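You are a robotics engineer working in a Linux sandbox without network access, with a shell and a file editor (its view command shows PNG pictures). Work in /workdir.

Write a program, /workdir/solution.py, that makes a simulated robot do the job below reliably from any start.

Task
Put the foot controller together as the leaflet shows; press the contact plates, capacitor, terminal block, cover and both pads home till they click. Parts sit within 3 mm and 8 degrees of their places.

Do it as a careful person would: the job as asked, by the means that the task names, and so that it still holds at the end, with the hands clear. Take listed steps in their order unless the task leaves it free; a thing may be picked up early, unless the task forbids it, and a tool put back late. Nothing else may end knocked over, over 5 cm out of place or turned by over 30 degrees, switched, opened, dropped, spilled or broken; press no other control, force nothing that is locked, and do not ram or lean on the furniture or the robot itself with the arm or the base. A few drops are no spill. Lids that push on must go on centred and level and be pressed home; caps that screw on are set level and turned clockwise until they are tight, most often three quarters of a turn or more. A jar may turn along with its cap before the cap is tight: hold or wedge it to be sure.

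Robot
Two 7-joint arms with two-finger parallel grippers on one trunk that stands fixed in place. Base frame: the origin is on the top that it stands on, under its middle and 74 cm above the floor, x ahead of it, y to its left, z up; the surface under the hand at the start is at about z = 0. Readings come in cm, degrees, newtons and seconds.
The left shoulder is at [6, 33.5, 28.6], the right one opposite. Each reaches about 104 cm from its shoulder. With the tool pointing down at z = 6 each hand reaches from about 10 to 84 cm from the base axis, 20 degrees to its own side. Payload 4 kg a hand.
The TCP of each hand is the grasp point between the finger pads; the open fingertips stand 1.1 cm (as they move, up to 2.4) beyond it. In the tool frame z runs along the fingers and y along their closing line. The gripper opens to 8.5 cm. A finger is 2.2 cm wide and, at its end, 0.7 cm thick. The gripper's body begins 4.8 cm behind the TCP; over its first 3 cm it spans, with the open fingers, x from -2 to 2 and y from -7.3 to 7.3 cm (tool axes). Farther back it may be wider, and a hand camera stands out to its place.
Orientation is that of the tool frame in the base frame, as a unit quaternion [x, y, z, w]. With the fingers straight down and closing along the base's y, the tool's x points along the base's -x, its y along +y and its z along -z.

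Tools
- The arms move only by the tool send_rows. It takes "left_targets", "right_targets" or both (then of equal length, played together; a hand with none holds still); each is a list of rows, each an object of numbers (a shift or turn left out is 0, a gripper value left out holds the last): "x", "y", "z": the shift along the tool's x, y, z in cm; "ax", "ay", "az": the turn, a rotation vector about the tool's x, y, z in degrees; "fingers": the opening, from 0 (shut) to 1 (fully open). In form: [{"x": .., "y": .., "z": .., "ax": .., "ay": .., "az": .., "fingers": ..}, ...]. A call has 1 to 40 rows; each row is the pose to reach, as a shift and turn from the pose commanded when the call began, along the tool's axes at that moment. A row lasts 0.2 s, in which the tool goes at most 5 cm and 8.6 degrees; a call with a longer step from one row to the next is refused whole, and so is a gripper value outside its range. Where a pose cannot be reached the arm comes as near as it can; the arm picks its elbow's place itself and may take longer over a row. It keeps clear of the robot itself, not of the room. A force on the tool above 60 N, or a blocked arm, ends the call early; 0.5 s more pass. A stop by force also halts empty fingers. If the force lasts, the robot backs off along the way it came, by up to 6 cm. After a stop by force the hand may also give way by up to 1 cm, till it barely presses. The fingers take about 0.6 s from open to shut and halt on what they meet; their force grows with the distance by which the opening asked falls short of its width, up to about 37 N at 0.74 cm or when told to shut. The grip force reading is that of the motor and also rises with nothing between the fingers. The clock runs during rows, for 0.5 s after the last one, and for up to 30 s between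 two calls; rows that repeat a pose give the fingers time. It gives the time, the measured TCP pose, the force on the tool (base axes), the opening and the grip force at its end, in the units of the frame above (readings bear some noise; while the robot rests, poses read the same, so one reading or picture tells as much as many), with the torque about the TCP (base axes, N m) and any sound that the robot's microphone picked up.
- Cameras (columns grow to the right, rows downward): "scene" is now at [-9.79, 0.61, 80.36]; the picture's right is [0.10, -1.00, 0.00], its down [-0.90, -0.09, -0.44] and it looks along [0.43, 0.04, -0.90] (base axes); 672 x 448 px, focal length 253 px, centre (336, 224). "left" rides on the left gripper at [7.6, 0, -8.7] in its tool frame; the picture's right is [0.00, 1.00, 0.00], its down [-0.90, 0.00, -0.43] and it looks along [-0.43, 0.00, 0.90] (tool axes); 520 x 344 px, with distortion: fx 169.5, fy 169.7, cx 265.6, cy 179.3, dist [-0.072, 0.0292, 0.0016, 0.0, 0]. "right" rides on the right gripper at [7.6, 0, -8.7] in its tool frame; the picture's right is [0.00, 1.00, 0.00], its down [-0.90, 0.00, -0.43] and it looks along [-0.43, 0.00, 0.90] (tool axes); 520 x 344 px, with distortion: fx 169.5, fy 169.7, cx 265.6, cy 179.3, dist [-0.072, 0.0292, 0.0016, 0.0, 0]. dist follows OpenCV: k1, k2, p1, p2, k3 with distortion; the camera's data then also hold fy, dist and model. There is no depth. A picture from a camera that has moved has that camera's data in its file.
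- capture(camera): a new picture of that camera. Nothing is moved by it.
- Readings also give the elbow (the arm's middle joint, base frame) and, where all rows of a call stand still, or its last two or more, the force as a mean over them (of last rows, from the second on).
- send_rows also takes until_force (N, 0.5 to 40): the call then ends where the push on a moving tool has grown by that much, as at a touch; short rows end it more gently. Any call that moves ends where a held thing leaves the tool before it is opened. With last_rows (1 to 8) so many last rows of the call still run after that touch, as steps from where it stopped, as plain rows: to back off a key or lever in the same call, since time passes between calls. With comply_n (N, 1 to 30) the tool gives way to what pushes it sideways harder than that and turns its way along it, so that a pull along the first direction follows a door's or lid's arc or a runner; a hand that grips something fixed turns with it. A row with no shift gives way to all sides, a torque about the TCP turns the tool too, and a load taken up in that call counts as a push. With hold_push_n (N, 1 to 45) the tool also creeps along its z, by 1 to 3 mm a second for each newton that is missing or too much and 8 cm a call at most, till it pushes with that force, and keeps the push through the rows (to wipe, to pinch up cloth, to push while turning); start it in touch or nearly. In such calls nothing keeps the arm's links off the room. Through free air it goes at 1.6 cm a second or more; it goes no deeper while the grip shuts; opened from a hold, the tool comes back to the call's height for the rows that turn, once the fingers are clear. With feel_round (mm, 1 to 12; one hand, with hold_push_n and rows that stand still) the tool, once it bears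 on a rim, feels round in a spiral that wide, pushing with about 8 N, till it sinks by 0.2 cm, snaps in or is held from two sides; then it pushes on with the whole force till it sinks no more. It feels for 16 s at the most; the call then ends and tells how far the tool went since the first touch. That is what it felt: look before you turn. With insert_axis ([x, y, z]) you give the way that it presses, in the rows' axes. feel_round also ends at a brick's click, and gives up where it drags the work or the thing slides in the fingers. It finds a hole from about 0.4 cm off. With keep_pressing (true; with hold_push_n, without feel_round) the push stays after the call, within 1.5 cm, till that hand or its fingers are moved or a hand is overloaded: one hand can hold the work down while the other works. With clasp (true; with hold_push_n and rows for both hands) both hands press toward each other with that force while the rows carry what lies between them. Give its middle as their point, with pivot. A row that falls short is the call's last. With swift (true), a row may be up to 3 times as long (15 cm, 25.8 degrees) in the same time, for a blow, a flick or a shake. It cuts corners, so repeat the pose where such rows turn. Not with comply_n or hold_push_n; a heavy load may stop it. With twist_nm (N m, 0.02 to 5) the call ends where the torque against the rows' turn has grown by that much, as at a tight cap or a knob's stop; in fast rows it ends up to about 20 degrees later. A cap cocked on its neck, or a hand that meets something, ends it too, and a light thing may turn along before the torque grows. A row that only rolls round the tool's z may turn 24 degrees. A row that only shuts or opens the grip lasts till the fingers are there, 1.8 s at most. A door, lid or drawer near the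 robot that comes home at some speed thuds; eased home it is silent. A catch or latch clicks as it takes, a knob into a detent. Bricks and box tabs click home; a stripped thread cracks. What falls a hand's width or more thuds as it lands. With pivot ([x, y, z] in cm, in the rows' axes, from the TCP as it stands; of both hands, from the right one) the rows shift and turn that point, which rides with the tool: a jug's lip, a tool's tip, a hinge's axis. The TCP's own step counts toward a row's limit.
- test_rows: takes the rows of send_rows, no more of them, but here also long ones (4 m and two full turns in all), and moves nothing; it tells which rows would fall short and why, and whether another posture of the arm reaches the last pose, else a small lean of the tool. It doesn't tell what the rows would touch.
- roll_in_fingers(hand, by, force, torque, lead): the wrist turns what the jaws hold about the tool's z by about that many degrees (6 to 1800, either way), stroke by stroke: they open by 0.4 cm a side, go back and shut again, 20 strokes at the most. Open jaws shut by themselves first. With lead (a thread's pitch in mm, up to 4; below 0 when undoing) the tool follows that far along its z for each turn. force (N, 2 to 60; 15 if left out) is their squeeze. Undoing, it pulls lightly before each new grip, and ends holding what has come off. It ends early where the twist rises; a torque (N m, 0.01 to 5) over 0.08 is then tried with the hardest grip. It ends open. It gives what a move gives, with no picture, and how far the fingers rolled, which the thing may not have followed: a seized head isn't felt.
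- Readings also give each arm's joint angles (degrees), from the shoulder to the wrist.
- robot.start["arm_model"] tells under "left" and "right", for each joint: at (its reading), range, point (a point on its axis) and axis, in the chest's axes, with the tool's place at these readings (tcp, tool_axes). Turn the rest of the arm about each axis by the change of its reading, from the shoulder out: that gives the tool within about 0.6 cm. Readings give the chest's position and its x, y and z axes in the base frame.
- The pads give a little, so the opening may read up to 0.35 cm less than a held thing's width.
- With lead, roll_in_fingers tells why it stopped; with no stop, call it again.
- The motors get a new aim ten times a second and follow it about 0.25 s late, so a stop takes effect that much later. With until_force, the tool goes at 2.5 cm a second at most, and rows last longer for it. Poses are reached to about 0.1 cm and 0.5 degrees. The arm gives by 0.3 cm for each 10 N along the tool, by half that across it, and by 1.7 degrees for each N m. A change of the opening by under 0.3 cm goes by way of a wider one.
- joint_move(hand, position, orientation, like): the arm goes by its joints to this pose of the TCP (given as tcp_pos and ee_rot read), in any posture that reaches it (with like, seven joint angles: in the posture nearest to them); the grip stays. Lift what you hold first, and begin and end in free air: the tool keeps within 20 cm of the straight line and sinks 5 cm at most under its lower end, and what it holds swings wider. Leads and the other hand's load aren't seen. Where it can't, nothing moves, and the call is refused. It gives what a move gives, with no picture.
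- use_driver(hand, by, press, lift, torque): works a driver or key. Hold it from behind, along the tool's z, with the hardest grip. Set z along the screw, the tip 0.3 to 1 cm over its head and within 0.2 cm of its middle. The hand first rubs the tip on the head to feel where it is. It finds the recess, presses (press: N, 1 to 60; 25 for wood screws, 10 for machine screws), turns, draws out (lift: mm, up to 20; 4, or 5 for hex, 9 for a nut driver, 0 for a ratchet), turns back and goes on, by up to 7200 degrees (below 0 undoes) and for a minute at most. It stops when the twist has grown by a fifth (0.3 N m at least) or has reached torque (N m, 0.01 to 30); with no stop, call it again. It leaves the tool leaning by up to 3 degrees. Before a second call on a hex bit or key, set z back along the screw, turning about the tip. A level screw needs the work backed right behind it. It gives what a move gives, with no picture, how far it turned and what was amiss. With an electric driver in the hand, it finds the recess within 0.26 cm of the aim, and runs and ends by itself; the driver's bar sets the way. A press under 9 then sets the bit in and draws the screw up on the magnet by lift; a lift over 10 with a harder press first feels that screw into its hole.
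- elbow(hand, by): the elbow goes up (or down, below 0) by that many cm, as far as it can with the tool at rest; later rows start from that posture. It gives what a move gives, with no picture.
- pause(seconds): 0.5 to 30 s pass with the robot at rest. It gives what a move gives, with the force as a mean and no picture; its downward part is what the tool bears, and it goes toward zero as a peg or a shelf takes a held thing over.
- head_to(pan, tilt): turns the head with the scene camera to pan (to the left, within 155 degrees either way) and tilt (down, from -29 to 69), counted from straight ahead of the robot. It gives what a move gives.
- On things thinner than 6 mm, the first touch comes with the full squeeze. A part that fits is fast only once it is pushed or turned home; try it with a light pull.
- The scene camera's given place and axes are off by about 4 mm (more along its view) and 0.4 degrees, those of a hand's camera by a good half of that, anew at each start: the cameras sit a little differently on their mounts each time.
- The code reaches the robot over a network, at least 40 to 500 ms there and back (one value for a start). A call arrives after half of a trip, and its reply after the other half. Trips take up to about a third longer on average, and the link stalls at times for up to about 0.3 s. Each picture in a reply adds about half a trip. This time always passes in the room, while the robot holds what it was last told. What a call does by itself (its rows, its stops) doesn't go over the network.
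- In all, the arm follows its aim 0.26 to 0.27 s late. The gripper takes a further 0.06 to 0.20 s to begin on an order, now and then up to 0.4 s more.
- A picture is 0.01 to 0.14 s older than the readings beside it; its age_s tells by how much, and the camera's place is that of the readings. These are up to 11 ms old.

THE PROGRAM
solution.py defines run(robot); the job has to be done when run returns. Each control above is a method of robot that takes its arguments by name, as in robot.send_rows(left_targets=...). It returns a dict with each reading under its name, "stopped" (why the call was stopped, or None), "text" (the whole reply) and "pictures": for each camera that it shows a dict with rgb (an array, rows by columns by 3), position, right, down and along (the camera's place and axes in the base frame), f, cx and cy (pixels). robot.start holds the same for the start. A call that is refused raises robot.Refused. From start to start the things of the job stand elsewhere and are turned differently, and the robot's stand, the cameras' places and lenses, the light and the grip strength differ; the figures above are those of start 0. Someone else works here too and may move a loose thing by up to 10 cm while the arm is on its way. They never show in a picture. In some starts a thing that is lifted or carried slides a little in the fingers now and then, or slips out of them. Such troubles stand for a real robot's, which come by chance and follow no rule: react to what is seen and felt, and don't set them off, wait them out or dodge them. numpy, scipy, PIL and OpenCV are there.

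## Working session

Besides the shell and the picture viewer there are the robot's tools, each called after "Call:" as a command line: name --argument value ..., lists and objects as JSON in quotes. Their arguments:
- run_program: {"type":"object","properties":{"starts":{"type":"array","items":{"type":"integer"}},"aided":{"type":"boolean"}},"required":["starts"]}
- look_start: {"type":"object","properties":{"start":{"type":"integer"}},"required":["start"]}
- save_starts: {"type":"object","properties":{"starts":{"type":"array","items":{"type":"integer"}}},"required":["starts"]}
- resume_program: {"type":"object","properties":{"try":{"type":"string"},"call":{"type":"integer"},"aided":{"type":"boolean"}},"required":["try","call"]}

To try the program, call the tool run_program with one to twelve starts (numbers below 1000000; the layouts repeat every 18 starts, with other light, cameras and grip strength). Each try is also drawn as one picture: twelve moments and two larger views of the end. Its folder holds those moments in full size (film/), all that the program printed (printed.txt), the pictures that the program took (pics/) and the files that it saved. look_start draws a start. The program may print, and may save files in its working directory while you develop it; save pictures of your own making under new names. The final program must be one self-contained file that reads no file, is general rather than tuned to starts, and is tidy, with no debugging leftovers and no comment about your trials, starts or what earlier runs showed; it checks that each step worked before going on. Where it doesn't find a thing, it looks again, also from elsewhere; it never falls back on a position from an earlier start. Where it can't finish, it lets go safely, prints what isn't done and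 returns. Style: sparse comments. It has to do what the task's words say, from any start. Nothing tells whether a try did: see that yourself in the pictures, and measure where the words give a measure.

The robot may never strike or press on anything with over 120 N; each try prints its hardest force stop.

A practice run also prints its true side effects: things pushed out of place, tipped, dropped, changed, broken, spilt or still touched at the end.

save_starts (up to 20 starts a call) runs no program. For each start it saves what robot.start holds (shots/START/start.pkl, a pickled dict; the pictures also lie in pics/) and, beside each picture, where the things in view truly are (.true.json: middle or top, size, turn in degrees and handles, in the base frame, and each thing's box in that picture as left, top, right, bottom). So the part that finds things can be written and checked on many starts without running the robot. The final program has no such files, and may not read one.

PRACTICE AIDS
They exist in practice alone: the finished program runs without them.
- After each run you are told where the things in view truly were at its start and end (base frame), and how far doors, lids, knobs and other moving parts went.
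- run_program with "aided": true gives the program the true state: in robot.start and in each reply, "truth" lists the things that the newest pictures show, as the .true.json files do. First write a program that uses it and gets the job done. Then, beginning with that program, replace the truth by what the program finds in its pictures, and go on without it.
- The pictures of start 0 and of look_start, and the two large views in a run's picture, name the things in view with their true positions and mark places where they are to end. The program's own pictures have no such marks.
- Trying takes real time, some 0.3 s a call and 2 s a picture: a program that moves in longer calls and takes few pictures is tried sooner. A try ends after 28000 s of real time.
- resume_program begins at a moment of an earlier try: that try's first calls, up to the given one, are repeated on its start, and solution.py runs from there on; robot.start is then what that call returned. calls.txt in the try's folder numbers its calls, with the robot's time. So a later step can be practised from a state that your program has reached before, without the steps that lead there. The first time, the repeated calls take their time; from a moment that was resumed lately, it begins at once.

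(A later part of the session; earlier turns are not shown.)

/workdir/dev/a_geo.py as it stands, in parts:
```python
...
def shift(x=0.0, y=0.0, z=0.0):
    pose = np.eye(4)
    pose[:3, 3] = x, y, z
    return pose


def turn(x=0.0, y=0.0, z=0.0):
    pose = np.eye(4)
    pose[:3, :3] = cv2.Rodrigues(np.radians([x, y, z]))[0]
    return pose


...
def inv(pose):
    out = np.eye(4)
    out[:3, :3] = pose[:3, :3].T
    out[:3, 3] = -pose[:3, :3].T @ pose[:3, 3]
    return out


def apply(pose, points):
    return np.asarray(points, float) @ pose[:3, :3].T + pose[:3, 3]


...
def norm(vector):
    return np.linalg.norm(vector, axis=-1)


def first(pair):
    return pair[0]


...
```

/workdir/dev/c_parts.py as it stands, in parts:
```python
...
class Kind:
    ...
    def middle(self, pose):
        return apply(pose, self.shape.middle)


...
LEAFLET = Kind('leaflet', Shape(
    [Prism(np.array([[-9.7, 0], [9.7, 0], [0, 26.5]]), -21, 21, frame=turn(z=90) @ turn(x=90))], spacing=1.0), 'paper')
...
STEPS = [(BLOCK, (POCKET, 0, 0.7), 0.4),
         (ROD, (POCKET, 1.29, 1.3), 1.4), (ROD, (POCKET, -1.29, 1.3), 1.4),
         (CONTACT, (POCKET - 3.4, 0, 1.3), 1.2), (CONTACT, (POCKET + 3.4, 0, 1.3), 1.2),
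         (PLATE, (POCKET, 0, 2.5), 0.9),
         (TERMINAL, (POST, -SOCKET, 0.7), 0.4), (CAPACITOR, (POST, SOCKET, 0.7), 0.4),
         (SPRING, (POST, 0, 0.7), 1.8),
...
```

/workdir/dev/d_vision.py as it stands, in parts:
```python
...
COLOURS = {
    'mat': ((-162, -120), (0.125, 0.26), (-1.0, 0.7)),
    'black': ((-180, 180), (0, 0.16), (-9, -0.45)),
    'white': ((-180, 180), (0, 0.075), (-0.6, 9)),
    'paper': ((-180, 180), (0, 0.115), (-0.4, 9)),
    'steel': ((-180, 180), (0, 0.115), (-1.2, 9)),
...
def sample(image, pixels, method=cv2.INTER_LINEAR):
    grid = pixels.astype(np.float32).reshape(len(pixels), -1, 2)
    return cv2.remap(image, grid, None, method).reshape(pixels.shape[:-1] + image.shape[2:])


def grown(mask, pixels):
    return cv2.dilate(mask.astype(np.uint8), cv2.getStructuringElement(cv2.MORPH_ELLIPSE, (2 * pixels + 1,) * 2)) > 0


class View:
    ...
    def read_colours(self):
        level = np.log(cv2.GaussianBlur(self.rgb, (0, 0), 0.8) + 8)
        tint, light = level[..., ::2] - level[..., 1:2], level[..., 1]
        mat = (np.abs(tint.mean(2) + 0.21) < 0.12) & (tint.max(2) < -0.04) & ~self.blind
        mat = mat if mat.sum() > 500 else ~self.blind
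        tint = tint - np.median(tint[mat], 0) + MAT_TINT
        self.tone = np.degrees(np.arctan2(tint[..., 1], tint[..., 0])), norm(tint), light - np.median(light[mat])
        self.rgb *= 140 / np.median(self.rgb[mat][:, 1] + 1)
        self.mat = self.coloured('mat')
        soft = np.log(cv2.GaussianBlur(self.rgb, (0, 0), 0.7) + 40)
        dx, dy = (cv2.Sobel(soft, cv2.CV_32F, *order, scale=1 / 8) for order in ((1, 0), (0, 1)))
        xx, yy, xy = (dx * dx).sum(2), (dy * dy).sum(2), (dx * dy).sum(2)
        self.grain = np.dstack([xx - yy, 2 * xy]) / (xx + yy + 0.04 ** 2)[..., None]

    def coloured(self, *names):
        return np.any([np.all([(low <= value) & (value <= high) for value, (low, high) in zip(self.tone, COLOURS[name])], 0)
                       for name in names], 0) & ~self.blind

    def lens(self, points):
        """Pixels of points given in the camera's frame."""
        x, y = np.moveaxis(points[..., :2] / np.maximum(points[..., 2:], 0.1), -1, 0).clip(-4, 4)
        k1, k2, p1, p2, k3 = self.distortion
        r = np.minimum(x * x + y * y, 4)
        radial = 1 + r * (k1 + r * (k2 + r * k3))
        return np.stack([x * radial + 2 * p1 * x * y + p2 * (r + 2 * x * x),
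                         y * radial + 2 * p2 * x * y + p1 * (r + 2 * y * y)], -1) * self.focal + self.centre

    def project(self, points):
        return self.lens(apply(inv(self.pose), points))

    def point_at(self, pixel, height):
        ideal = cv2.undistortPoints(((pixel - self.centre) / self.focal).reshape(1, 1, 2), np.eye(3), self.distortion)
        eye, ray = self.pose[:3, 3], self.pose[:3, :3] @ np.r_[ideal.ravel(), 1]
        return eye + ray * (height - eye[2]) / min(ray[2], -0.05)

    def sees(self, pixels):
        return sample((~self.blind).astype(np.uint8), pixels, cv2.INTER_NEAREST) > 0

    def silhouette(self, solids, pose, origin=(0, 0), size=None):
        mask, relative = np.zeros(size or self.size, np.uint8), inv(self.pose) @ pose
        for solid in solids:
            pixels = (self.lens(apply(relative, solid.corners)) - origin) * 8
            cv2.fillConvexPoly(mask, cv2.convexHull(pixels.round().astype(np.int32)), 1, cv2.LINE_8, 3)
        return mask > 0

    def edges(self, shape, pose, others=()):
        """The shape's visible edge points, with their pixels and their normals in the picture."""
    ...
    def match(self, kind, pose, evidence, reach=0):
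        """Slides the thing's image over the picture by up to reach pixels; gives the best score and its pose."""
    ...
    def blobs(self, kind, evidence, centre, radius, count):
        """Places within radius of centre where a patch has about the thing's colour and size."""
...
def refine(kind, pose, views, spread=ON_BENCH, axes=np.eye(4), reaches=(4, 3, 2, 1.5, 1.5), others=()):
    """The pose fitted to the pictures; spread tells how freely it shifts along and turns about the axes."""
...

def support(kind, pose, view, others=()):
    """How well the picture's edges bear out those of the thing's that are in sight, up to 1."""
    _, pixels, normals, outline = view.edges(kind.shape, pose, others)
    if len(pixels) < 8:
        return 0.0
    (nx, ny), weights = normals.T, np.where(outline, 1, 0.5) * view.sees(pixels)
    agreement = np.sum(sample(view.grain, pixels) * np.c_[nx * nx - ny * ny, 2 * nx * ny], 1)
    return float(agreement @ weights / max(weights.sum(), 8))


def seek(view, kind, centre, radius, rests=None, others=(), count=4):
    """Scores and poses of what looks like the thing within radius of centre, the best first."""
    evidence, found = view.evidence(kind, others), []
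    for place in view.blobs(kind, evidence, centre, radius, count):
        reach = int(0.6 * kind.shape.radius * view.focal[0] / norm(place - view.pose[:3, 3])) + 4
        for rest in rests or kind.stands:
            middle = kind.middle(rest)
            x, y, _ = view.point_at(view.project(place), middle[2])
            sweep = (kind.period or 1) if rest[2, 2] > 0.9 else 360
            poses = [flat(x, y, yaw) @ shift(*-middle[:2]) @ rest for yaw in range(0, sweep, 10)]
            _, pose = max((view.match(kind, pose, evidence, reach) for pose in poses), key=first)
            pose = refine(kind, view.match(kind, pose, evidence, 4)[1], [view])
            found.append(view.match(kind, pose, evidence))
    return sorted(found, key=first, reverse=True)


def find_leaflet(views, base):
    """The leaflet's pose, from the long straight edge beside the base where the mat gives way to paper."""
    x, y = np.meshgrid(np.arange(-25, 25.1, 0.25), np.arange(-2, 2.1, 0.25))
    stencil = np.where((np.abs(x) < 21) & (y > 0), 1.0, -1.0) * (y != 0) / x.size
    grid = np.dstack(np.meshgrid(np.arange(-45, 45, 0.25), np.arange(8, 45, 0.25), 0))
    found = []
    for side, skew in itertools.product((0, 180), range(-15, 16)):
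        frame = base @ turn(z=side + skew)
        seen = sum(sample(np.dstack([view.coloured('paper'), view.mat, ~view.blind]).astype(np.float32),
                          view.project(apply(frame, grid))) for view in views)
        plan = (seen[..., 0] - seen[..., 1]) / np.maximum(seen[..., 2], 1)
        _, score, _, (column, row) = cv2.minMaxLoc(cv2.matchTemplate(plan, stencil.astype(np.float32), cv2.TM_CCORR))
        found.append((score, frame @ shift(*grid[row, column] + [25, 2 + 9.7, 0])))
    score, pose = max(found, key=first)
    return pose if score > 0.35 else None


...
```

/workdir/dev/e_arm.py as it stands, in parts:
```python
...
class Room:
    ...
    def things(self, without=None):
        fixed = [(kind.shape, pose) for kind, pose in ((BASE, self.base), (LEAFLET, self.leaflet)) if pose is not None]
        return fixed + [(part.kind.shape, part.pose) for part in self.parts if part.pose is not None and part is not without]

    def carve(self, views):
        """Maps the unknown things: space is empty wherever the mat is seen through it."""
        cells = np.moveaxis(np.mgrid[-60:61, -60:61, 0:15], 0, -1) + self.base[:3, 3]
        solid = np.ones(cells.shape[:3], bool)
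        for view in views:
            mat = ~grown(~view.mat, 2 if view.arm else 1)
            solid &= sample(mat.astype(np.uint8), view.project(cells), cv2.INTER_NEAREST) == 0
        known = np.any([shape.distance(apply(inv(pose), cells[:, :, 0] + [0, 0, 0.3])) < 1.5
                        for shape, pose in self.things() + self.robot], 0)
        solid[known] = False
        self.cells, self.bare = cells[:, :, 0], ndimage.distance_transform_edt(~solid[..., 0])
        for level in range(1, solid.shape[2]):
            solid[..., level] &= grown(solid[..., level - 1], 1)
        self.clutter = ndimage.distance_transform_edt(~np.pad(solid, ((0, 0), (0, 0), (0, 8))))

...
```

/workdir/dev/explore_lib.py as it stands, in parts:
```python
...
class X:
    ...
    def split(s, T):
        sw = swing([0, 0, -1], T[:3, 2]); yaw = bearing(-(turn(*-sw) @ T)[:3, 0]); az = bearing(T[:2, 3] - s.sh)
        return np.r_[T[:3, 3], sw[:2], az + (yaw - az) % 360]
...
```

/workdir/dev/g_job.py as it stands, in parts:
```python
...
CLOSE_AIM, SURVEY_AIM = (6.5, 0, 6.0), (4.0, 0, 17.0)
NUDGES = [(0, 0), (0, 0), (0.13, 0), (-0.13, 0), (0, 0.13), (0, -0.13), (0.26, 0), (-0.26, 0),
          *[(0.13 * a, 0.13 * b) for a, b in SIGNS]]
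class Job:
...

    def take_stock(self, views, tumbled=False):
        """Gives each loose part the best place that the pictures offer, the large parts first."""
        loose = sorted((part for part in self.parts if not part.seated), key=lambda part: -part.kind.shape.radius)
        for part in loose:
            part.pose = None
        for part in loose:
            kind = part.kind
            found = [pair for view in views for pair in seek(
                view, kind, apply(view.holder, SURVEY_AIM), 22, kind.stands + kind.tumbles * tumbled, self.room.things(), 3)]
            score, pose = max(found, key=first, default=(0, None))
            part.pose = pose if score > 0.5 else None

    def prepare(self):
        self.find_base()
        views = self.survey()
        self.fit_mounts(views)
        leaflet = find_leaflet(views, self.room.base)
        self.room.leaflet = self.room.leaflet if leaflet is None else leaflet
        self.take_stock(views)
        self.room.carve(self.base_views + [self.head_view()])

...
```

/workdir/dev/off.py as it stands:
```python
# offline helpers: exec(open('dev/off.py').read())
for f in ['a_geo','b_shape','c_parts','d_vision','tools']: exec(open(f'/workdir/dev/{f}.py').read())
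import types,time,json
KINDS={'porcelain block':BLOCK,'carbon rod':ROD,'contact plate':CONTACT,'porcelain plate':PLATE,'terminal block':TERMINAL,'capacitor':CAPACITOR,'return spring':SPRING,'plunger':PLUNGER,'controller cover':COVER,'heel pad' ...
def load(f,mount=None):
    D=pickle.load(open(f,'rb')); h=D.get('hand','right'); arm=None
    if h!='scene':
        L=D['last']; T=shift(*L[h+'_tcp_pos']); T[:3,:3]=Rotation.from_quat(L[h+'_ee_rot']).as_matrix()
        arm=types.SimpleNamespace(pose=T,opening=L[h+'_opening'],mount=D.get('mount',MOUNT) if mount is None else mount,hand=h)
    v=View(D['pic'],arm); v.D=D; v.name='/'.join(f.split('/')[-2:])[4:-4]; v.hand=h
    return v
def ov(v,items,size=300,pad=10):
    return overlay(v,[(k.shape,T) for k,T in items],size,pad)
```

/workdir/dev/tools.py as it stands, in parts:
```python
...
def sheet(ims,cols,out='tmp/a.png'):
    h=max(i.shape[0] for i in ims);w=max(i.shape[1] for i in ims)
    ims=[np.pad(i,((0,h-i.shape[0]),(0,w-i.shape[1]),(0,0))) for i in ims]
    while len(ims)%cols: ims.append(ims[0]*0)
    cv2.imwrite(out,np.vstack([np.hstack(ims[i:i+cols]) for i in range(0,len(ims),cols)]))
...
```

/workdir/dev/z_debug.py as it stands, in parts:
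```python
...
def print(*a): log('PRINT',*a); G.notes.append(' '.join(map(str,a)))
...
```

```bash
cd /workdir && grep -h -E "close_look.*False" runs/012_start{4,5}/log.txt | cut -c1-150 | awk '{print}' | grep -E "ERR \[ ?-?0\.[0-9]* +-?0\." | head -12; grep -B3 "not where" runs/012_start{3,5,6}/log.txt | grep close_look | cut -c1-170
cat > tmp/t7.py <<'EOF'
exec(open('dev/off.py').read())
ims=[]
for a in sys.argv[1:]:
    run,n=a.split(':'); f=glob.glob(f'runs/{run}/v{int(n):03d}_*')[0]; v=load(f); D=v.D; k=STEPS[D['index']][0]; P=D['poses'][D['index']]
    r=seek(v,k,k.middle(P),4,k.stands+k.tumbles); s,p=r[0] if r else (0,P)
    print(a,k.name,round(s,2),round(support(k,p,v),2)); v.name=a
    ims.append(ov(v,[(k,p)],260,18)); own=v.coloured(*k.colours); v.rgb=np.dstack([own,v.mat,v.blind]).astype(np.float32)*160; ims.append(ov(v,[(k,p)],260,18))
sheet(ims,6)
EOF
```

```text
[180 273s] close_look contact plate False v41 b[14.41 13.37  1.09] lean 0 ERR [-0.    0.05 -0.01] yaw 0.3 ttilt 0
[209 320s] close_look contact plate False v48 b[14.42 13.38  1.09] lean 0 ERR [-0.    0.05 -0.01] yaw 1.6 ttilt 0
[262 402s] close_look contact plate False v61 b[14.5  13.46  1.09] lean 0 ERR [ 0.   -0.07 -0.01] yaw -0.5 ttilt 0
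[268 409s] close_look contact plate False v62 b[14.5  13.46  1.09] lean 0 ERR [ 0.   -0.07 -0.01] yaw -0.5 ttilt 0
[297 454s] close_look contact plate False v69 b[14.42 13.4   1.09] lean 0 ERR [ 0.02  0.02 -0.01] yaw 1.9 ttilt 0
[350 542s] close_look contact plate False v82 b[14.49 13.41  1.09] lean 0 ERR [-0.03 -0.03 -0.01] yaw 0.2 ttilt 0
[356 548s] close_look contact plate False v83 b[14.49 13.41  1.09] lean 0 ERR [-0.03 -0.03 -0.01] yaw 0.2 ttilt 0
[385 595s] close_look contact plate False v90 b[14.38 13.38  1.09] lean 0 ERR [ 0.03  0.06 -0.01] yaw 1.2 ttilt 0
[438 680s] close_look contact plate False v103 b[14.48 13.49  1.09] lean 0 ERR [ 0.03 -0.08 -0.01] yaw 0.5 ttilt 0
runs/012_start3/log.txt-[772 1051s] close_look spring True v173 b[55.29 -3.75  1.08] lean 0 ERR [-20.2  -40.05  -0.03] yaw 0.0 ttilt 0
runs/012_start5/log.txt-[568 723s] close_look spring True v125 b[16.75  1.33  1.08] lean 0 ERR [ 0.03  0.03 -0.03] yaw 0.0 ttilt 0
runs/012_start5/log.txt-[580 735s] close_look spring True v127 b[16.75  1.32  1.08] lean 0 ERR [ 0.03  0.04 -0.03] yaw 0.0 ttilt 0
runs/012_start5/log.txt-[595 752s] close_look spring True v130 b[22.31 -1.01  1.08] lean 0 ERR [ 0.05  0.05 -0.03] yaw 0.0 ttilt 0
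runs/012_start6/log.txt-[252 425s] close_look porcelain plate True v53 b[-22.43  21.14   0.4 ] lean 0 ERR [ 0.02 -0.05 -0.  ] yaw 0.1 ttilt 0
```

```bash
cd /workdir && grep -h -E "close_look (cover|porcelain plate) False" runs/012_start{4,5}/log.txt | cut -c1-120 | awk 'NR%3==1'; python3 tmp/t7.py 012_start3:34 012_start3:92 012_start4:41 012_start5:125 012_start5:126 012_start6:53 012_start6:54 012_start3:173 012_start3:71
```

```text
[643 961s] close_look cover False v149 b[19.56 -5.29  1.98] lean 0 ERR [-1.63  2.02 -0.02] yaw -0.0 ttilt 0
[740 1089s] close_look cover False v172 b[19.55 -5.26  1.98] lean 0 ERR [-1.6   2.01 -0.02] yaw -0.0 ttilt 0
[836 1218s] close_look cover False v195 b[19.56 -5.34  1.98] lean 0 ERR [-1.66  2.06 -0.02] yaw -0.1 ttilt 0
[229 292s] close_look porcelain plate False v49 b[-31.25 -12.81   0.4 ] lean 0 ERR [-19.02  22.66   0.  ] yaw 44.1 ttilt
[346 445s] close_look porcelain plate False v76 b[-31.17 -19.45   0.4 ] lean 0 ERR [-23.77  27.31  -0.  ] yaw 44.0 ttilt
[440 568s] close_look porcelain plate False v97 b[-31.18 -19.43   0.4 ] lean 0 ERR [-23.74  27.3   -0.  ] yaw 43.8 ttilt
012_start3:34 contact plate 0.6 0.73
012_start3:92 porcelain plate 0 0.94
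012_start4:41 contact plate 0.78 0.66
012_start5:125 spring 0.91 0.84
012_start5:126 spring 0.65 0.41
012_start6:53 porcelain plate 1.09 0.96
012_start6:54 porcelain plate 0.95 0.79
012_start3:173 spring 0.81 0.7
012_start3:71 porcelain plate 0.44 0.18
```

View /workdir/tmp/a.png

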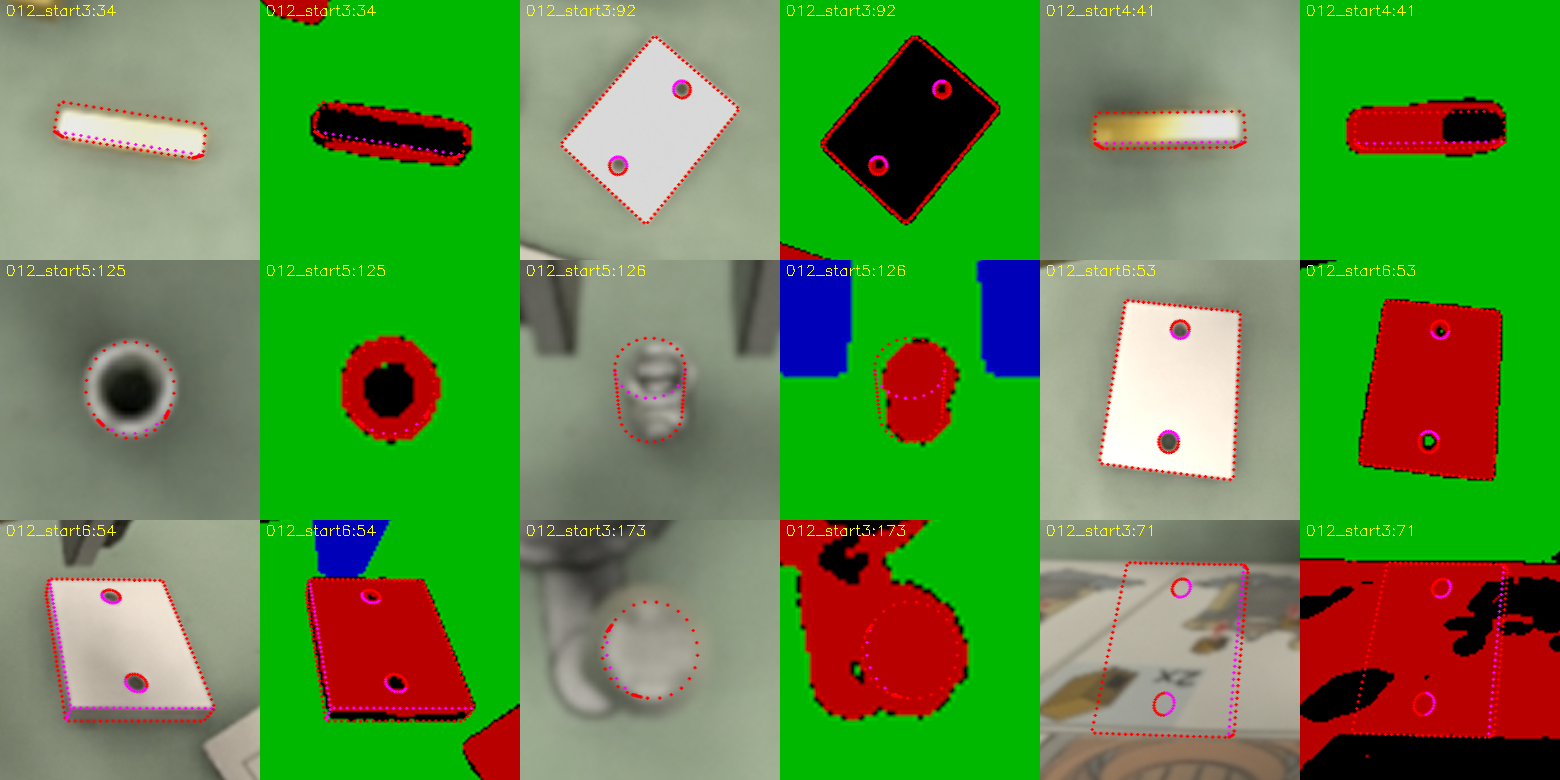

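```bash
cd /workdir && python3 - <<'EOF'
s=open('/workdir/dev/d_vision.py').read()
s=s.replace("""        self.rgb *= 140""","""        self.glare = (self.rgb.max(2) > 245) & (self.rgb.min(2) > 170)
        self.rgb *= 140""")
i=s.index("    def coloured("); j=s.index("    def lens(")
s=s[:i]+'''    def coloured(self, *names):
        masks = [self.glare if name == 'glare' else
                 np.all([(low <= value) & (value <= high) for value, (low, high) in zip(self.tone, COLOURS[name])], 0)
                 for name in names]
        return np.any(masks, 0) & ~self.blind

'''+s[j:]
s=s.replace("self.mat = self.coloured('mat')","self.mat = self.coloured('mat') & ~self.glare")
s=s.replace("view.coloured('paper')","view.coloured(*LEAFLET.colours)")
i=s.index("def support("); j=s.index("def find_leaflet(")
s=s[:i]+'''def support(kind, pose, view, others=()):
    """How well the picture's edges and colours bear out as much of the thing as is in sight, up to 1."""
    _, pixels, normals, outline = view.edges(kind.shape, pose, others)
    inside = view.silhouette(kind.shape.solids, pose) & ~view.blind
    if len(pixels) < 8 or not inside.any():
        return 0.0
    (nx, ny), weights = normals.T, np.where(outline, 1, 0.5) * view.sees(pixels)
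    agreement = np.sum(sample(view.grain, pixels) * np.c_[nx * nx - ny * ny, 2 * nx * ny], 1)
    return float(agreement @ weights / max(weights.sum(), 8) + view.coloured(*kind.colours)[inside].mean()) / 2


def seek(view, kind, centre, radius, rests=None, others=(), count=4):
    """Scores and poses of what looks like the thing within radius of centre, the best first."""
    evidence, found = view.evidence(kind, others), []

    def best_turn(pose, angles, reach):
        pivot = shift(*kind.middle(pose))
        return max((view.match(kind, pivot @ turn(z=angle) @ inv(pivot) @ pose, evidence, reach) for angle in angles),
                   key=first)[1]

    for place in view.blobs(kind, evidence, centre, radius, count):
        reach = int(0.6 * kind.shape.radius * view.focal[0] / norm(place - view.pose[:3, 3])) + 4
        for rest in rests or kind.stands:
            middle = kind.middle(rest)
            sweep = (kind.period or 1) if rest[2, 2] > 0.9 else 360
            pose = shift(*view.point_at(view.project(place), middle[2]) - middle) @ rest
            pose = best_turn(pose, range(0, sweep, 10), reach)
            pose = best_turn(pose, [end + fine for end in range(0, sweep, 180) for fine in range(-6, 7, 2)], reach)
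            found.append(view.match(kind, refine(kind, pose, [view]), evidence))
    return sorted(found, key=first, reverse=True)


'''+s[j:]
open('/workdir/dev/d_vision.py','w').write(s)
s=open('/workdir/dev/c_parts.py').read()
for c in ('paper','white','brass','yellow','steel','cream'): s=s.replace(f"'{c}'",f"'{c} glare'")
open('/workdir/dev/c_parts.py','w').write(s)
s=open('/workdir/dev/e_arm.py').read()
s=s.replace("""            mat = ~grown(~view.mat, 2 if view.arm else 1)
            solid &= sample(mat.astype(np.uint8), view.project(cells), cv2.INTER_NEAREST) == 0
""","""            margin = cv2.distanceTransform(cv2.medianBlur(view.mat.astype(np.uint8), 3), cv2.DIST_L2, 3)
            solid &= sample(margin, view.project(cells)) * norm(cells - view.pose[:3, 3]) < 0.65 * view.focal[0]
""")
open('/workdir/dev/e_arm.py','w').write(s)
s=open('/workdir/dev/g_job.py').read()
i=s.index("    def take_stock("); j=s.index("    def prepare(")
s=s[:i]+'''    def sightings(self, part, views, tumbled):
        """Scores and poses of what may be the part, judged by every picture that should show it, the best first."""
        kind, others, found = part.kind, self.room.things(part), []
        evidence = [view.evidence(kind, others) for view in views]
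        for view in views:
            for _, pose in seek(view, kind, apply(view.holder, SURVEY_AIM), 21, kind.stands + kind.tumbles * tumbled, others):
                middle = kind.middle(pose)
                beyond = (np.abs(apply(inv(self.room.base), middle)[:2]) - KIT_EXTENT).max()
                scores = [other.match(kind, pose, layers, 1)[0] for other, layers in zip(views, evidence)
                          if other is view or norm(middle - other.pose[:3, 3]) < 36
                          and other.sees(other.project(apply(pose, kind.shape.corners))).all()]
                if beyond < 8:
                    found.append(((max(scores) + np.mean(scores)) / 2 - 0.02 * max(beyond, 0), pose))
        return sorted((pair for pair in found if pair[0] > 0.5), key=first, reverse=True)

    def take_stock(self, views):
        """Gives each loose part the best place that the pictures offer, the large parts first."""
        loose = sorted((part for part in self.parts if not part.seated), key=lambda part: -part.kind.shape.radius)
        for part in loose:
            part.pose = None
        for part in loose:
            for _, part.pose in self.sightings(part, views, False)[:1]:
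                pass

'''+s[j:]
s=s.replace("NUDGES = [","KIT_EXTENT = (36, 26)\nNUDGES = [")
open('/workdir/dev/g_job.py','w').write(s)
EOF
sed -i "s/'d_vision','tools'/'d_vision','e_arm','f_plan','g_job','tools'/" dev/off.py
cat >> dev/off.py <<'EOF'
TN={k.name:n for n,k in KINDS.items()}
def fakejob(n):
    S=pickle.load(open(f'/workdir/shots/{n%18}/start.pkl','rb'))
    return Job(types.SimpleNamespace(start=S))
def survey_job(d):
    n=int(d.split('start')[1]); job=fakejob(n); fs=sorted(glob.glob(d+'/v0*_x_*.pkl')); D=pickle.load(open(fs[-1],'rb'))
    job.room.base,job.room.leaflet=D['base'],D['leaflet']
    mounts={}
    for f in sorted(glob.glob(d+'/v0[0-3]*.pkl')):
        E=pickle.load(open(f,'rb')); mounts[E['hand']]=E['mount']
    vs=[load(f,mounts[pickle.load(open(f,'rb'))['hand']]) for f in fs]
    return job,vs,[v for v in vs if v.name.endswith('x_survey')]
EOF
cat > tmp/t8.py <<'EOF'
exec(open('dev/off.py').read())
ims=[]
for d in sorted(sum([glob.glob(f'runs/{a}') for a in sys.argv[1:]],[])):
    job,allv,vs=survey_job(d); truth=sum([v.D['truth'] for v in vs],[]); out=[]; t0=time.time()
    for part in sorted(job.parts,key=lambda p:-p.kind.shape.radius):
        k=part.kind; r=job.sightings(part,vs,False); ts=[t for t in truth if t['name']==TN[k.name]]
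        ok=[min([norm(p[:2,3]-t['centre'][:2]) for t in ts]+[9]) for s,p in r]
        g=max([s for (s,p),e in zip(r,ok) if e<.7]+[0]); b=max([s for (s,p),e in zip(r,ok) if e>1.5]+[0])
        part.pose=r[0][1] if r else None
        if g<.8 or b>g-.2: out.append(f'{k.name} {g:.2f}/{b:.2f}')
    print(d,round(time.time()-t0),out)
    job.room.carve(allv); h=(job.room.clutter==0).sum(2)[::-1,::-1]
    ims.append(cv2.resize(cv2.applyColorMap((h*17).astype(np.uint8),cv2.COLORMAP_JET),None,fx=3.5,fy=3.5,interpolation=0))
sheet(ims,3)
EOF
python3 tmp/t8.py '012*'
```

```text
runs/012_start1 14 ['carbon rod 0.86/0.66', 'spring 0.60/0.63']
runs/012_start2 14 ['carbon rod 0.87/0.67']
runs/012_start3 14 ['carbon rod 0.78/0.68', 'carbon rod 0.78/0.68', 'spring 0.63/0.00']
runs/012_start4 12 ['carbon rod 0.77/0.67', 'carbon rod 0.76/0.67', 'spring 0.68/0.00']
runs/012_start5 14 ['porcelain plate 0.74/0.00', 'carbon rod 0.79/0.67', 'carbon rod 0.79/0.67', 'spring 0.69/0.00']
runs/012_start6 14 ['carbon rod 0.86/0.67', 'carbon rod 0.86/0.67', 'spring 0.60/0.51']
```

View /workdir/tmp/a.png

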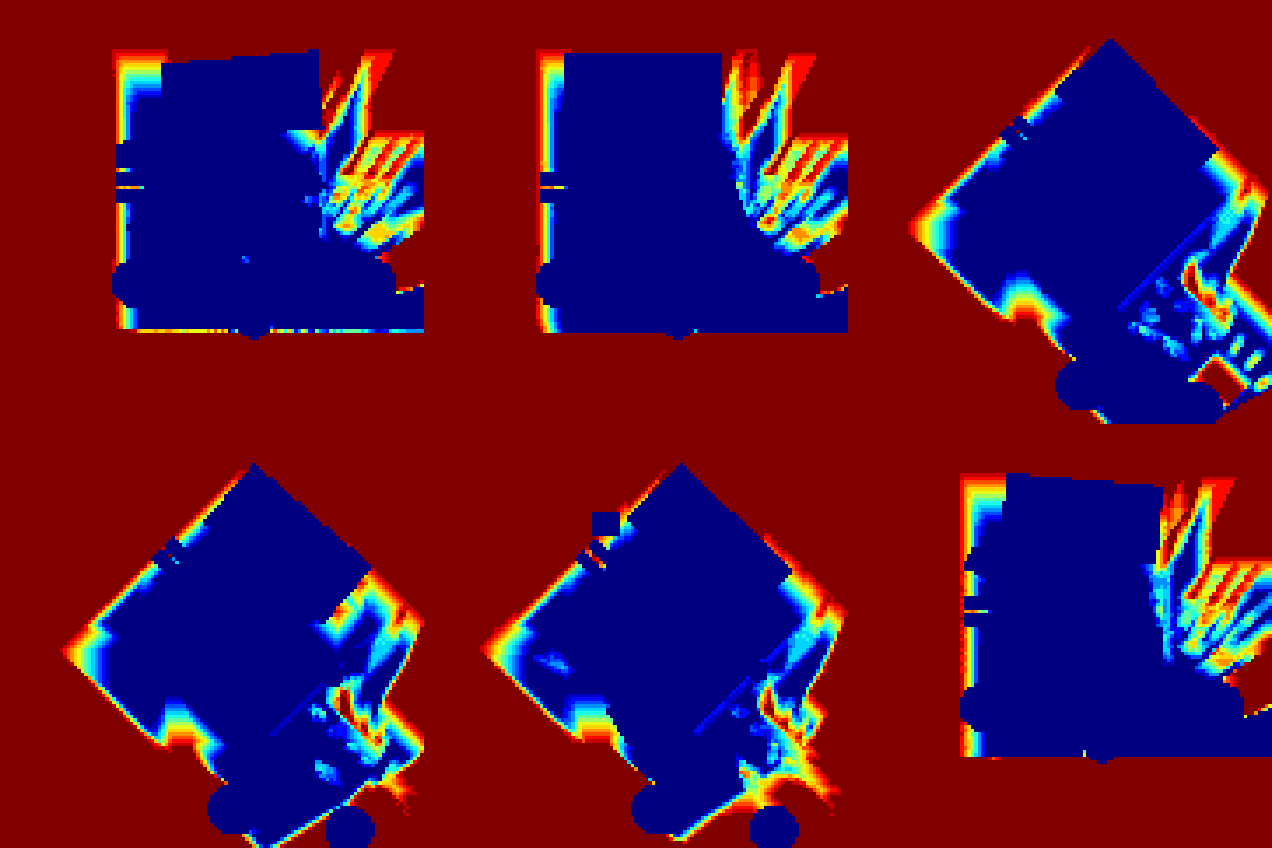

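```bash
cd /workdir && cat build.sh && wc -l dev/*.py && cat dev/a_geo.py dev/b_shape.py dev/c_parts.py
```

```text
#!/bin/bash
cd /workdir
cat dev/a_geo.py dev/b_shape.py dev/c_parts.py dev/d_vision.py dev/e_arm.py dev/f_plan.py dev/g_job.py > solution.py
if [ "$1" != final ]; then
  (echo; echo "HOOKS = r'''"; cat dev/hooks.py $2; echo "'''"; cat dev/z_debug.py) >> solution.py
fi
python3 -c "import solution" && wc -l solution.py
   88 dev/a_geo.py
   77 dev/b_shape.py
  108 dev/c_parts.py
   12 dev/crop.py
  273 dev/d_vision.py
   20 dev/e1.py
   45 dev/e2.py
   60 dev/e3.py
  223 dev/e_arm.py
   35 dev/explore_lib.py
  104 dev/f_plan.py
  296 dev/g_job.py
    5 dev/h_slip.py
    9 dev/hooks.py
   35 dev/lib0.py
   25 dev/off.py
   14 dev/show.py
    9 dev/slips.py
   82 dev/tools.py
   57 dev/z_debug.py
 1577 total
"""Assembles the foot controller. Lengths are in cm, angles in degrees, poses are 4x4 matrices."""
import itertools
from collections import namedtuple

import cv2
import numpy as np
from scipy import ndimage
from scipy.spatial.transform import Rotation

HANDS = ('left', 'right')


class Trouble(Exception):
    """A step did not work out."""


# ---------------------------------------------------------------- poses

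def shift(x=0.0, y=0.0, z=0.0):
    pose = np.eye(4)
    pose[:3, 3] = x, y, z
    return pose


def turn(x=0.0, y=0.0, z=0.0):
    pose = np.eye(4)
    pose[:3, :3] = cv2.Rodrigues(np.radians([x, y, z]))[0]
    return pose


def flat(x, y, yaw=0.0, z=0.0):
    return shift(x, y, z) @ turn(z=yaw)


def inv(pose):
    out = np.eye(4)
    out[:3, :3] = pose[:3, :3].T
    out[:3, 3] = -pose[:3, :3].T @ pose[:3, 3]
    return out


def apply(pose, points):
    return np.asarray(points, float) @ pose[:3, :3].T + pose[:3, 3]


def rotvec(pose):
    return Rotation.from_matrix(pose[:3, :3]).as_rotvec(degrees=True)


def norm(vector):
    return np.linalg.norm(vector, axis=-1)


def first(pair):
    return pair[0]


def bearing(vector):
    return float(np.degrees(np.arctan2(vector[1], vector[0])))


def wrap(angle, period=360.0):
    return (angle + period / 2) % period - period / 2


def gap(a, b):
    """Distance and angle between two poses."""
    return norm(a[:3, 3] - b[:3, 3]), norm(rotvec(inv(a) @ b))


def blend(a, b, share):
    step = inv(a) @ b
    return a @ shift(*share * step[:3, 3]) @ turn(*share * rotvec(step))


def swing(a, b):
    """Rotation vector of the shortest turn from direction a to direction b."""
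    axis = np.cross(a, b)
    return axis / max(norm(axis), 1e-9) * np.degrees(np.arctan2(norm(axis), np.dot(a, b)))


DOWN = turn(y=180)
MOUNT = shift(7.6, 0, -8.7) @ turn(z=90) @ turn(x=-25.46)


def tool_at(x, y, z, yaw, tilt=0.0):
    return flat(x, y, yaw, z) @ DOWN @ turn(y=tilt)


# ---------------------------------------------------------------- shapes

class Prism:
    """A convex outline drawn out along z. Of its edges, those named can be seen: top, bottom, upright."""

    def __init__(self, outline, low, high, edges='tbu', frame=None):
        frame = np.eye(4) if frame is None else frame
        count, axes = len(outline), frame[:3, :3].T
        side = np.roll(outline, -1, 0) - outline
        normals = np.c_[side[:, 1], -side[:, 0], np.zeros(count)] / norm(side)[:, None] @ axes
        bottom, top = (apply(frame, np.c_[outline, np.full(count, z)]) for z in (low, high))
        self.corners = np.vstack([bottom, top])
        self.normals = np.vstack([normals, -axes[2], axes[2]])
        self.offsets = np.sum(self.normals * np.vstack([bottom, bottom[0], top[0]]), 1)
        self.edges = []
        for i in range(count):
            j = (i + 1) % count
            if 't' in edges:
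                self.edges.append((top[i], top[j], normals[i], axes[2], True))
            if 'b' in edges:
                self.edges.append((bottom[i], bottom[j], normals[i], -axes[2], True))
            if 'u' in edges:
                self.edges.append((bottom[i], top[i], normals[i], normals[i - 1], count == 4))

    def hides(self, eye, points):
        start = self.normals @ eye - self.offsets + 0.01
        rate = (points - eye) @ self.normals.T
        rate[np.abs(rate) < 1e-9] = 1e-9
        enter = np.where(rate < 0, -start / rate, 0).max(1)
        leave = np.where(rate > 0, -start / rate, 1).min(1)
        return enter < np.minimum(leave, 1)

    def distance(self, points):
        return (points @ self.normals.T - self.offsets).max(-1)


def box(length, width, low, high, x=0.0, y=0.0, **options):
    return Prism(np.array([[1, 1], [-1, 1], [-1, -1], [1, -1]]) * [length / 2, width / 2] + [x, y], low, high, **options)


def disc(diameter, low, high, x=0.0, y=0.0, **options):
    angles = np.arange(24) * np.pi / 12
    return Prism(np.c_[np.cos(angles), np.sin(angles)] * diameter * 0.503 + [x, y], low, high, **options)


class Shape:
    """Solid prisms, and marks that only add edges, with points sampled along the edges."""

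    def __init__(self, solids, marks=(), spacing=0.2):
        self.solids = solids
        self.corners = np.vstack([solid.corners for solid in solids])
        self.middle = (self.corners.min(0) + self.corners.max(0)) / 2
        self.radius = norm(self.corners - self.middle).max()
        rows = []
        for prism in [*solids, *marks]:
            for a, b, left, right, sharp in prism.edges:
                count = int(norm(b - a) / spacing + 0.7)
                rows += [np.r_[a + (b - a) * (k + 0.5) / count, (b - a) / norm(b - a), left, right, sharp]
                         for k in range(count)]
        self.points, self.tangents, self.left, self.right, sharp = np.split(np.array(rows), [3, 6, 9, 12], 1)
        self.sharp = sharp[:, 0] > 0

    def hides(self, eye, points):
        return np.any([solid.hides(eye, points) for solid in self.solids], 0)

    def distance(self, points):
        return np.min([solid.distance(points) for solid in self.solids], 0)

    def edges_from(self, eye):
        """Points and directions of the edges that face the eye, and which of them are outlines."""
        sight = eye - self.points
        left, right = np.sum(sight * self.left, 1) > 0, np.sum(sight * self.right, 1) > 0
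        seen = np.flatnonzero((left ^ right) | (left & self.sharp))
        seen = seen[~self.hides(eye, self.points[seen])]
        return self.points[seen], self.tangents[seen], (left ^ right)[seen]



def walls(length, width, thickness, low, high, x=0.0, y=0.0, **options):
    return ([box(thickness, width, low, high, x + s * (length - thickness) / 2, y, **options) for s in (-1, 1)]
            + [box(length, thickness, low, high, x, y + s * (width - thickness) / 2, **options) for s in (-1, 1)])


# ---------------------------------------------------------------- the kit

class Kind:
    """A sort of thing. It looks the same after a turn by period (0: round). Grips give its width along each
    closing direction; at its seat only those in fits have room, with the fingertips at height tip on it."""

    def __init__(self, name, shape, colours, period=180, grips=None, fits=None, tip=0.15, clicks=False,
                 tumbles=(), heights=(0.0,)):
        self.name, self.shape, self.colours, self.period = name, shape, colours.split(), period
        self.grips, self.fits, self.tip, self.clicks = grips, fits or grips, tip, clicks
        self.stands = [shift(z=height) for height in heights]
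        self.tumbles = [self.resting(turn(*tumble)) for tumble in tumbles]

    def resting(self, pose):
        return shift(z=-apply(pose, self.shape.corners)[:, 2].min()) @ pose

    def twins(self, pose):
        return [pose @ turn(z=angle) for angle in range(0, 360, self.period or 15)]

    def middle(self, pose):
        return apply(pose, self.shape.middle)


SIGNS = list(itertools.product((-1, 1), repeat=2))
POST, POCKET, SOCKET, BOSS = 4.8, -3.2, 2.9, -1.5

JIG = Shape([box(17, 9.2, 0, 0.7), *[box(1.41, 3.64, 0, 0.8, a * 9.255, b * 4.25) for a, b in SIGNS],
             *[box(3.93, 1.42, 0, 0.78, a * 7.995, b * 5.36) for a, b in SIGNS]], spacing=0.3)
BASE = Kind('base', Shape(
    [*JIG.solids, *walls(16.45, 8.65, 0.25, 0.7, 1.5, edges='t'), disc(0.9, 0.7, 2.5, POST),
     *walls(9, 5.1, 0.2, 0.7, 1.1, POCKET, edges='t'),
     *[wall for y in (-SOCKET, SOCKET) for wall in walls(3.2, 2, 0.2, 0.7, 1.1, POST, y, edges='t')]],
    [box(2.2, 1, 0.7, 0.71, POST, y, edges='t') for y in (-SOCKET, SOCKET)], 0.3), 'black wood')
LEAFLET = Kind('leaflet', Shape(
    [Prism(np.array([[-9.7, 0], [9.7, 0], [0, 26.5]]), -21, 21, frame=turn(z=90) @ turn(x=90))], spacing=1.0), 'paper glare')
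BLOCK = Kind('porcelain block', Shape(
    [box(8.35, 4.5, 0, 0.6, edges='b'), *walls(8.35, 4.5, 0.27, 0.6, 1.4, edges='tu'), box(5.8, 1.2, 0.6, 1.4),
     *[disc(0.5, 1.4, 2.55, x) for x in (-1.9, 1.9)]]), 'white glare', grips={90: 4.5}, tip=0.55)
ROD = Kind('carbon rod', Shape([disc(1.2, -2.8, 2.8, frame=shift(z=0.6) @ turn(y=90))]), 'black',
           grips={0: 5.6, 90: 1.2}, fits=[0], tip=0.5, heights=(0.8, 0.0))
CONTACT = Kind('contact plate', Shape([box(0.74, 3.78, 0, 2.18)]), 'brass glare', grips={90: 3.8, 0: 0.8}, fits=[90],
               tip=1.05, clicks=True, tumbles=[(0, 90)])
PLATE = Kind('porcelain plate', Shape([box(5.6, 4.4, 0, 0.8)], [disc(0.66, 0, 0.8, x, edges='t') for x in (-1.9, 1.9)]),
             'white glare', grips={90: 4.4, 0: 5.6}, fits=[90])
TERMINAL = Kind('terminal block', Shape([box(2.57, 1.37, 0, 1.77)]), 'blue', grips={0: 2.6, 90: 1.4}, tip=1.0,
                clicks=True, tumbles=[(90, 0), (0, 90)])
CAPACITOR = Kind('capacitor', Shape([box(2.57, 1.37, 0, 1.97)]), 'yellow glare', grips={0: 2.6, 90: 1.4}, tip=1.05,
                 clicks=True, tumbles=[(90, 0), (0, 90)])
SPRING = Kind('spring', Shape([disc(1.5, 0, 2.15)]), 'steel glare', period=0, grips={0: 1.6}, tip=0.7, tumbles=[(90, 0)])
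PLUNGER = Kind('plunger', Shape([disc(3.38, 0, 0.35), disc(2.56, 0.35, 3.32)]), 'green', period=0, grips={0: 2.6},
               tip=1.5, tumbles=[(98, 0)])
COVER = Kind('cover', Shape([box(17, 9.17, 0, 2.73), box(2.55, 4.35, 2.73, 3.96, BOSS)],
                            [disc(2.83, 0, 2.73, POST, edges='t')]),
             'cream glare', period=360, grips={0: 2.6, 90: 4.4}, tip=2.95, clicks=True)
HEEL = Kind('heel pad', Shape([box(3.28, 5.06, 0, 1.17)]), 'black', grips={90: 5.1, 0: 3.3}, clicks=True)
TOE = Kind('toe pad', Shape([disc(3.48, 0, 1.1)]), 'red', period=0, grips={0: 3.5}, clicks=True)

# The leaflet's steps: the part, its seat in the base's frame, and how far above the seat it starts to engage.
STEPS = [(BLOCK, (POCKET, 0, 0.7), 0.4),
         (ROD, (POCKET, 1.29, 1.3), 1.4), (ROD, (POCKET, -1.29, 1.3), 1.4),
         (CONTACT, (POCKET - 3.4, 0, 1.3), 1.2), (CONTACT, (POCKET + 3.4, 0, 1.3), 1.2),
         (PLATE, (POCKET, 0, 2.5), 0.9),
         (TERMINAL, (POST, -SOCKET, 0.7), 0.4), (CAPACITOR, (POST, SOCKET, 0.7), 0.4),
         (SPRING, (POST, 0, 0.7), 1.8),
         (PLUNGER, (POST, 0, 1.5), 1.4),
         (COVER, (0, 0, 1.1), 1.3),
         (HEEL, (BOSS, 0, 4.3), 0.75), (TOE, (POST, 0, 4.1), 0.75)]


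class Part:
    def __init__(self, kind, place, entry):
        self.kind, self.place, self.entry = kind, shift(*place), entry
        self.pose = self.held = self.width = None
        self.seated = self.clicked = False

    @property
    def done(self):
        return self.seated and self.clicked == self.kind.clicks


# ---------------------------------------------------------------- the gripper

def tip_reach(opening):
    """How far the fingertips stand beyond the TCP."""
    return float(np.interp(opening, [0, 1.5, 3, 4.5, 6, 8.5], [2.40, 2.43, 2.36, 2.17, 1.87, 1.09]))


def finger_solids(opening):
    tip, half = tip_reach(opening), opening / 2
    return [solid for s in (-1, 1) for solid in (box(2.2, 0.9, tip - 3.8, tip, y=s * (half + 0.45)),
                                                 box(2.2, 1.8, tip - 6.5, tip - 3.8, y=s * (half + 0.9)))]


def hand_spheres(opening):
    """Spheres (x, y, z, radius) that stand for the fingers, gripper, camera and wrist."""
    tip, half = tip_reach(opening), opening / 2
    side = [(x, half + 0.38, tip - z, 0.38) for x in (-0.72, 0, 0.72) for z in (0.38, 1.1, 1.8)]
    side += [(x, half + 0.55, tip - z, 0.55) for x in (-0.55, 0.55) for z in (2.4, 3.3)]
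    side += [(0, half + 1.3, tip - 4.9, 1.4), (0, min(half + 3, 5.3), -6.6, 2), (0, 4, -9, 2.2), (5.8, 3, -15, 2.2)]
    middle = [(7.6, 0, -9.5, 2.2), *[(0, 0, -z, 4.7) for z in range(11, 36, 4)]]
    return np.vstack([side, np.array(side) * [1, -1, 1, 1], middle])
```

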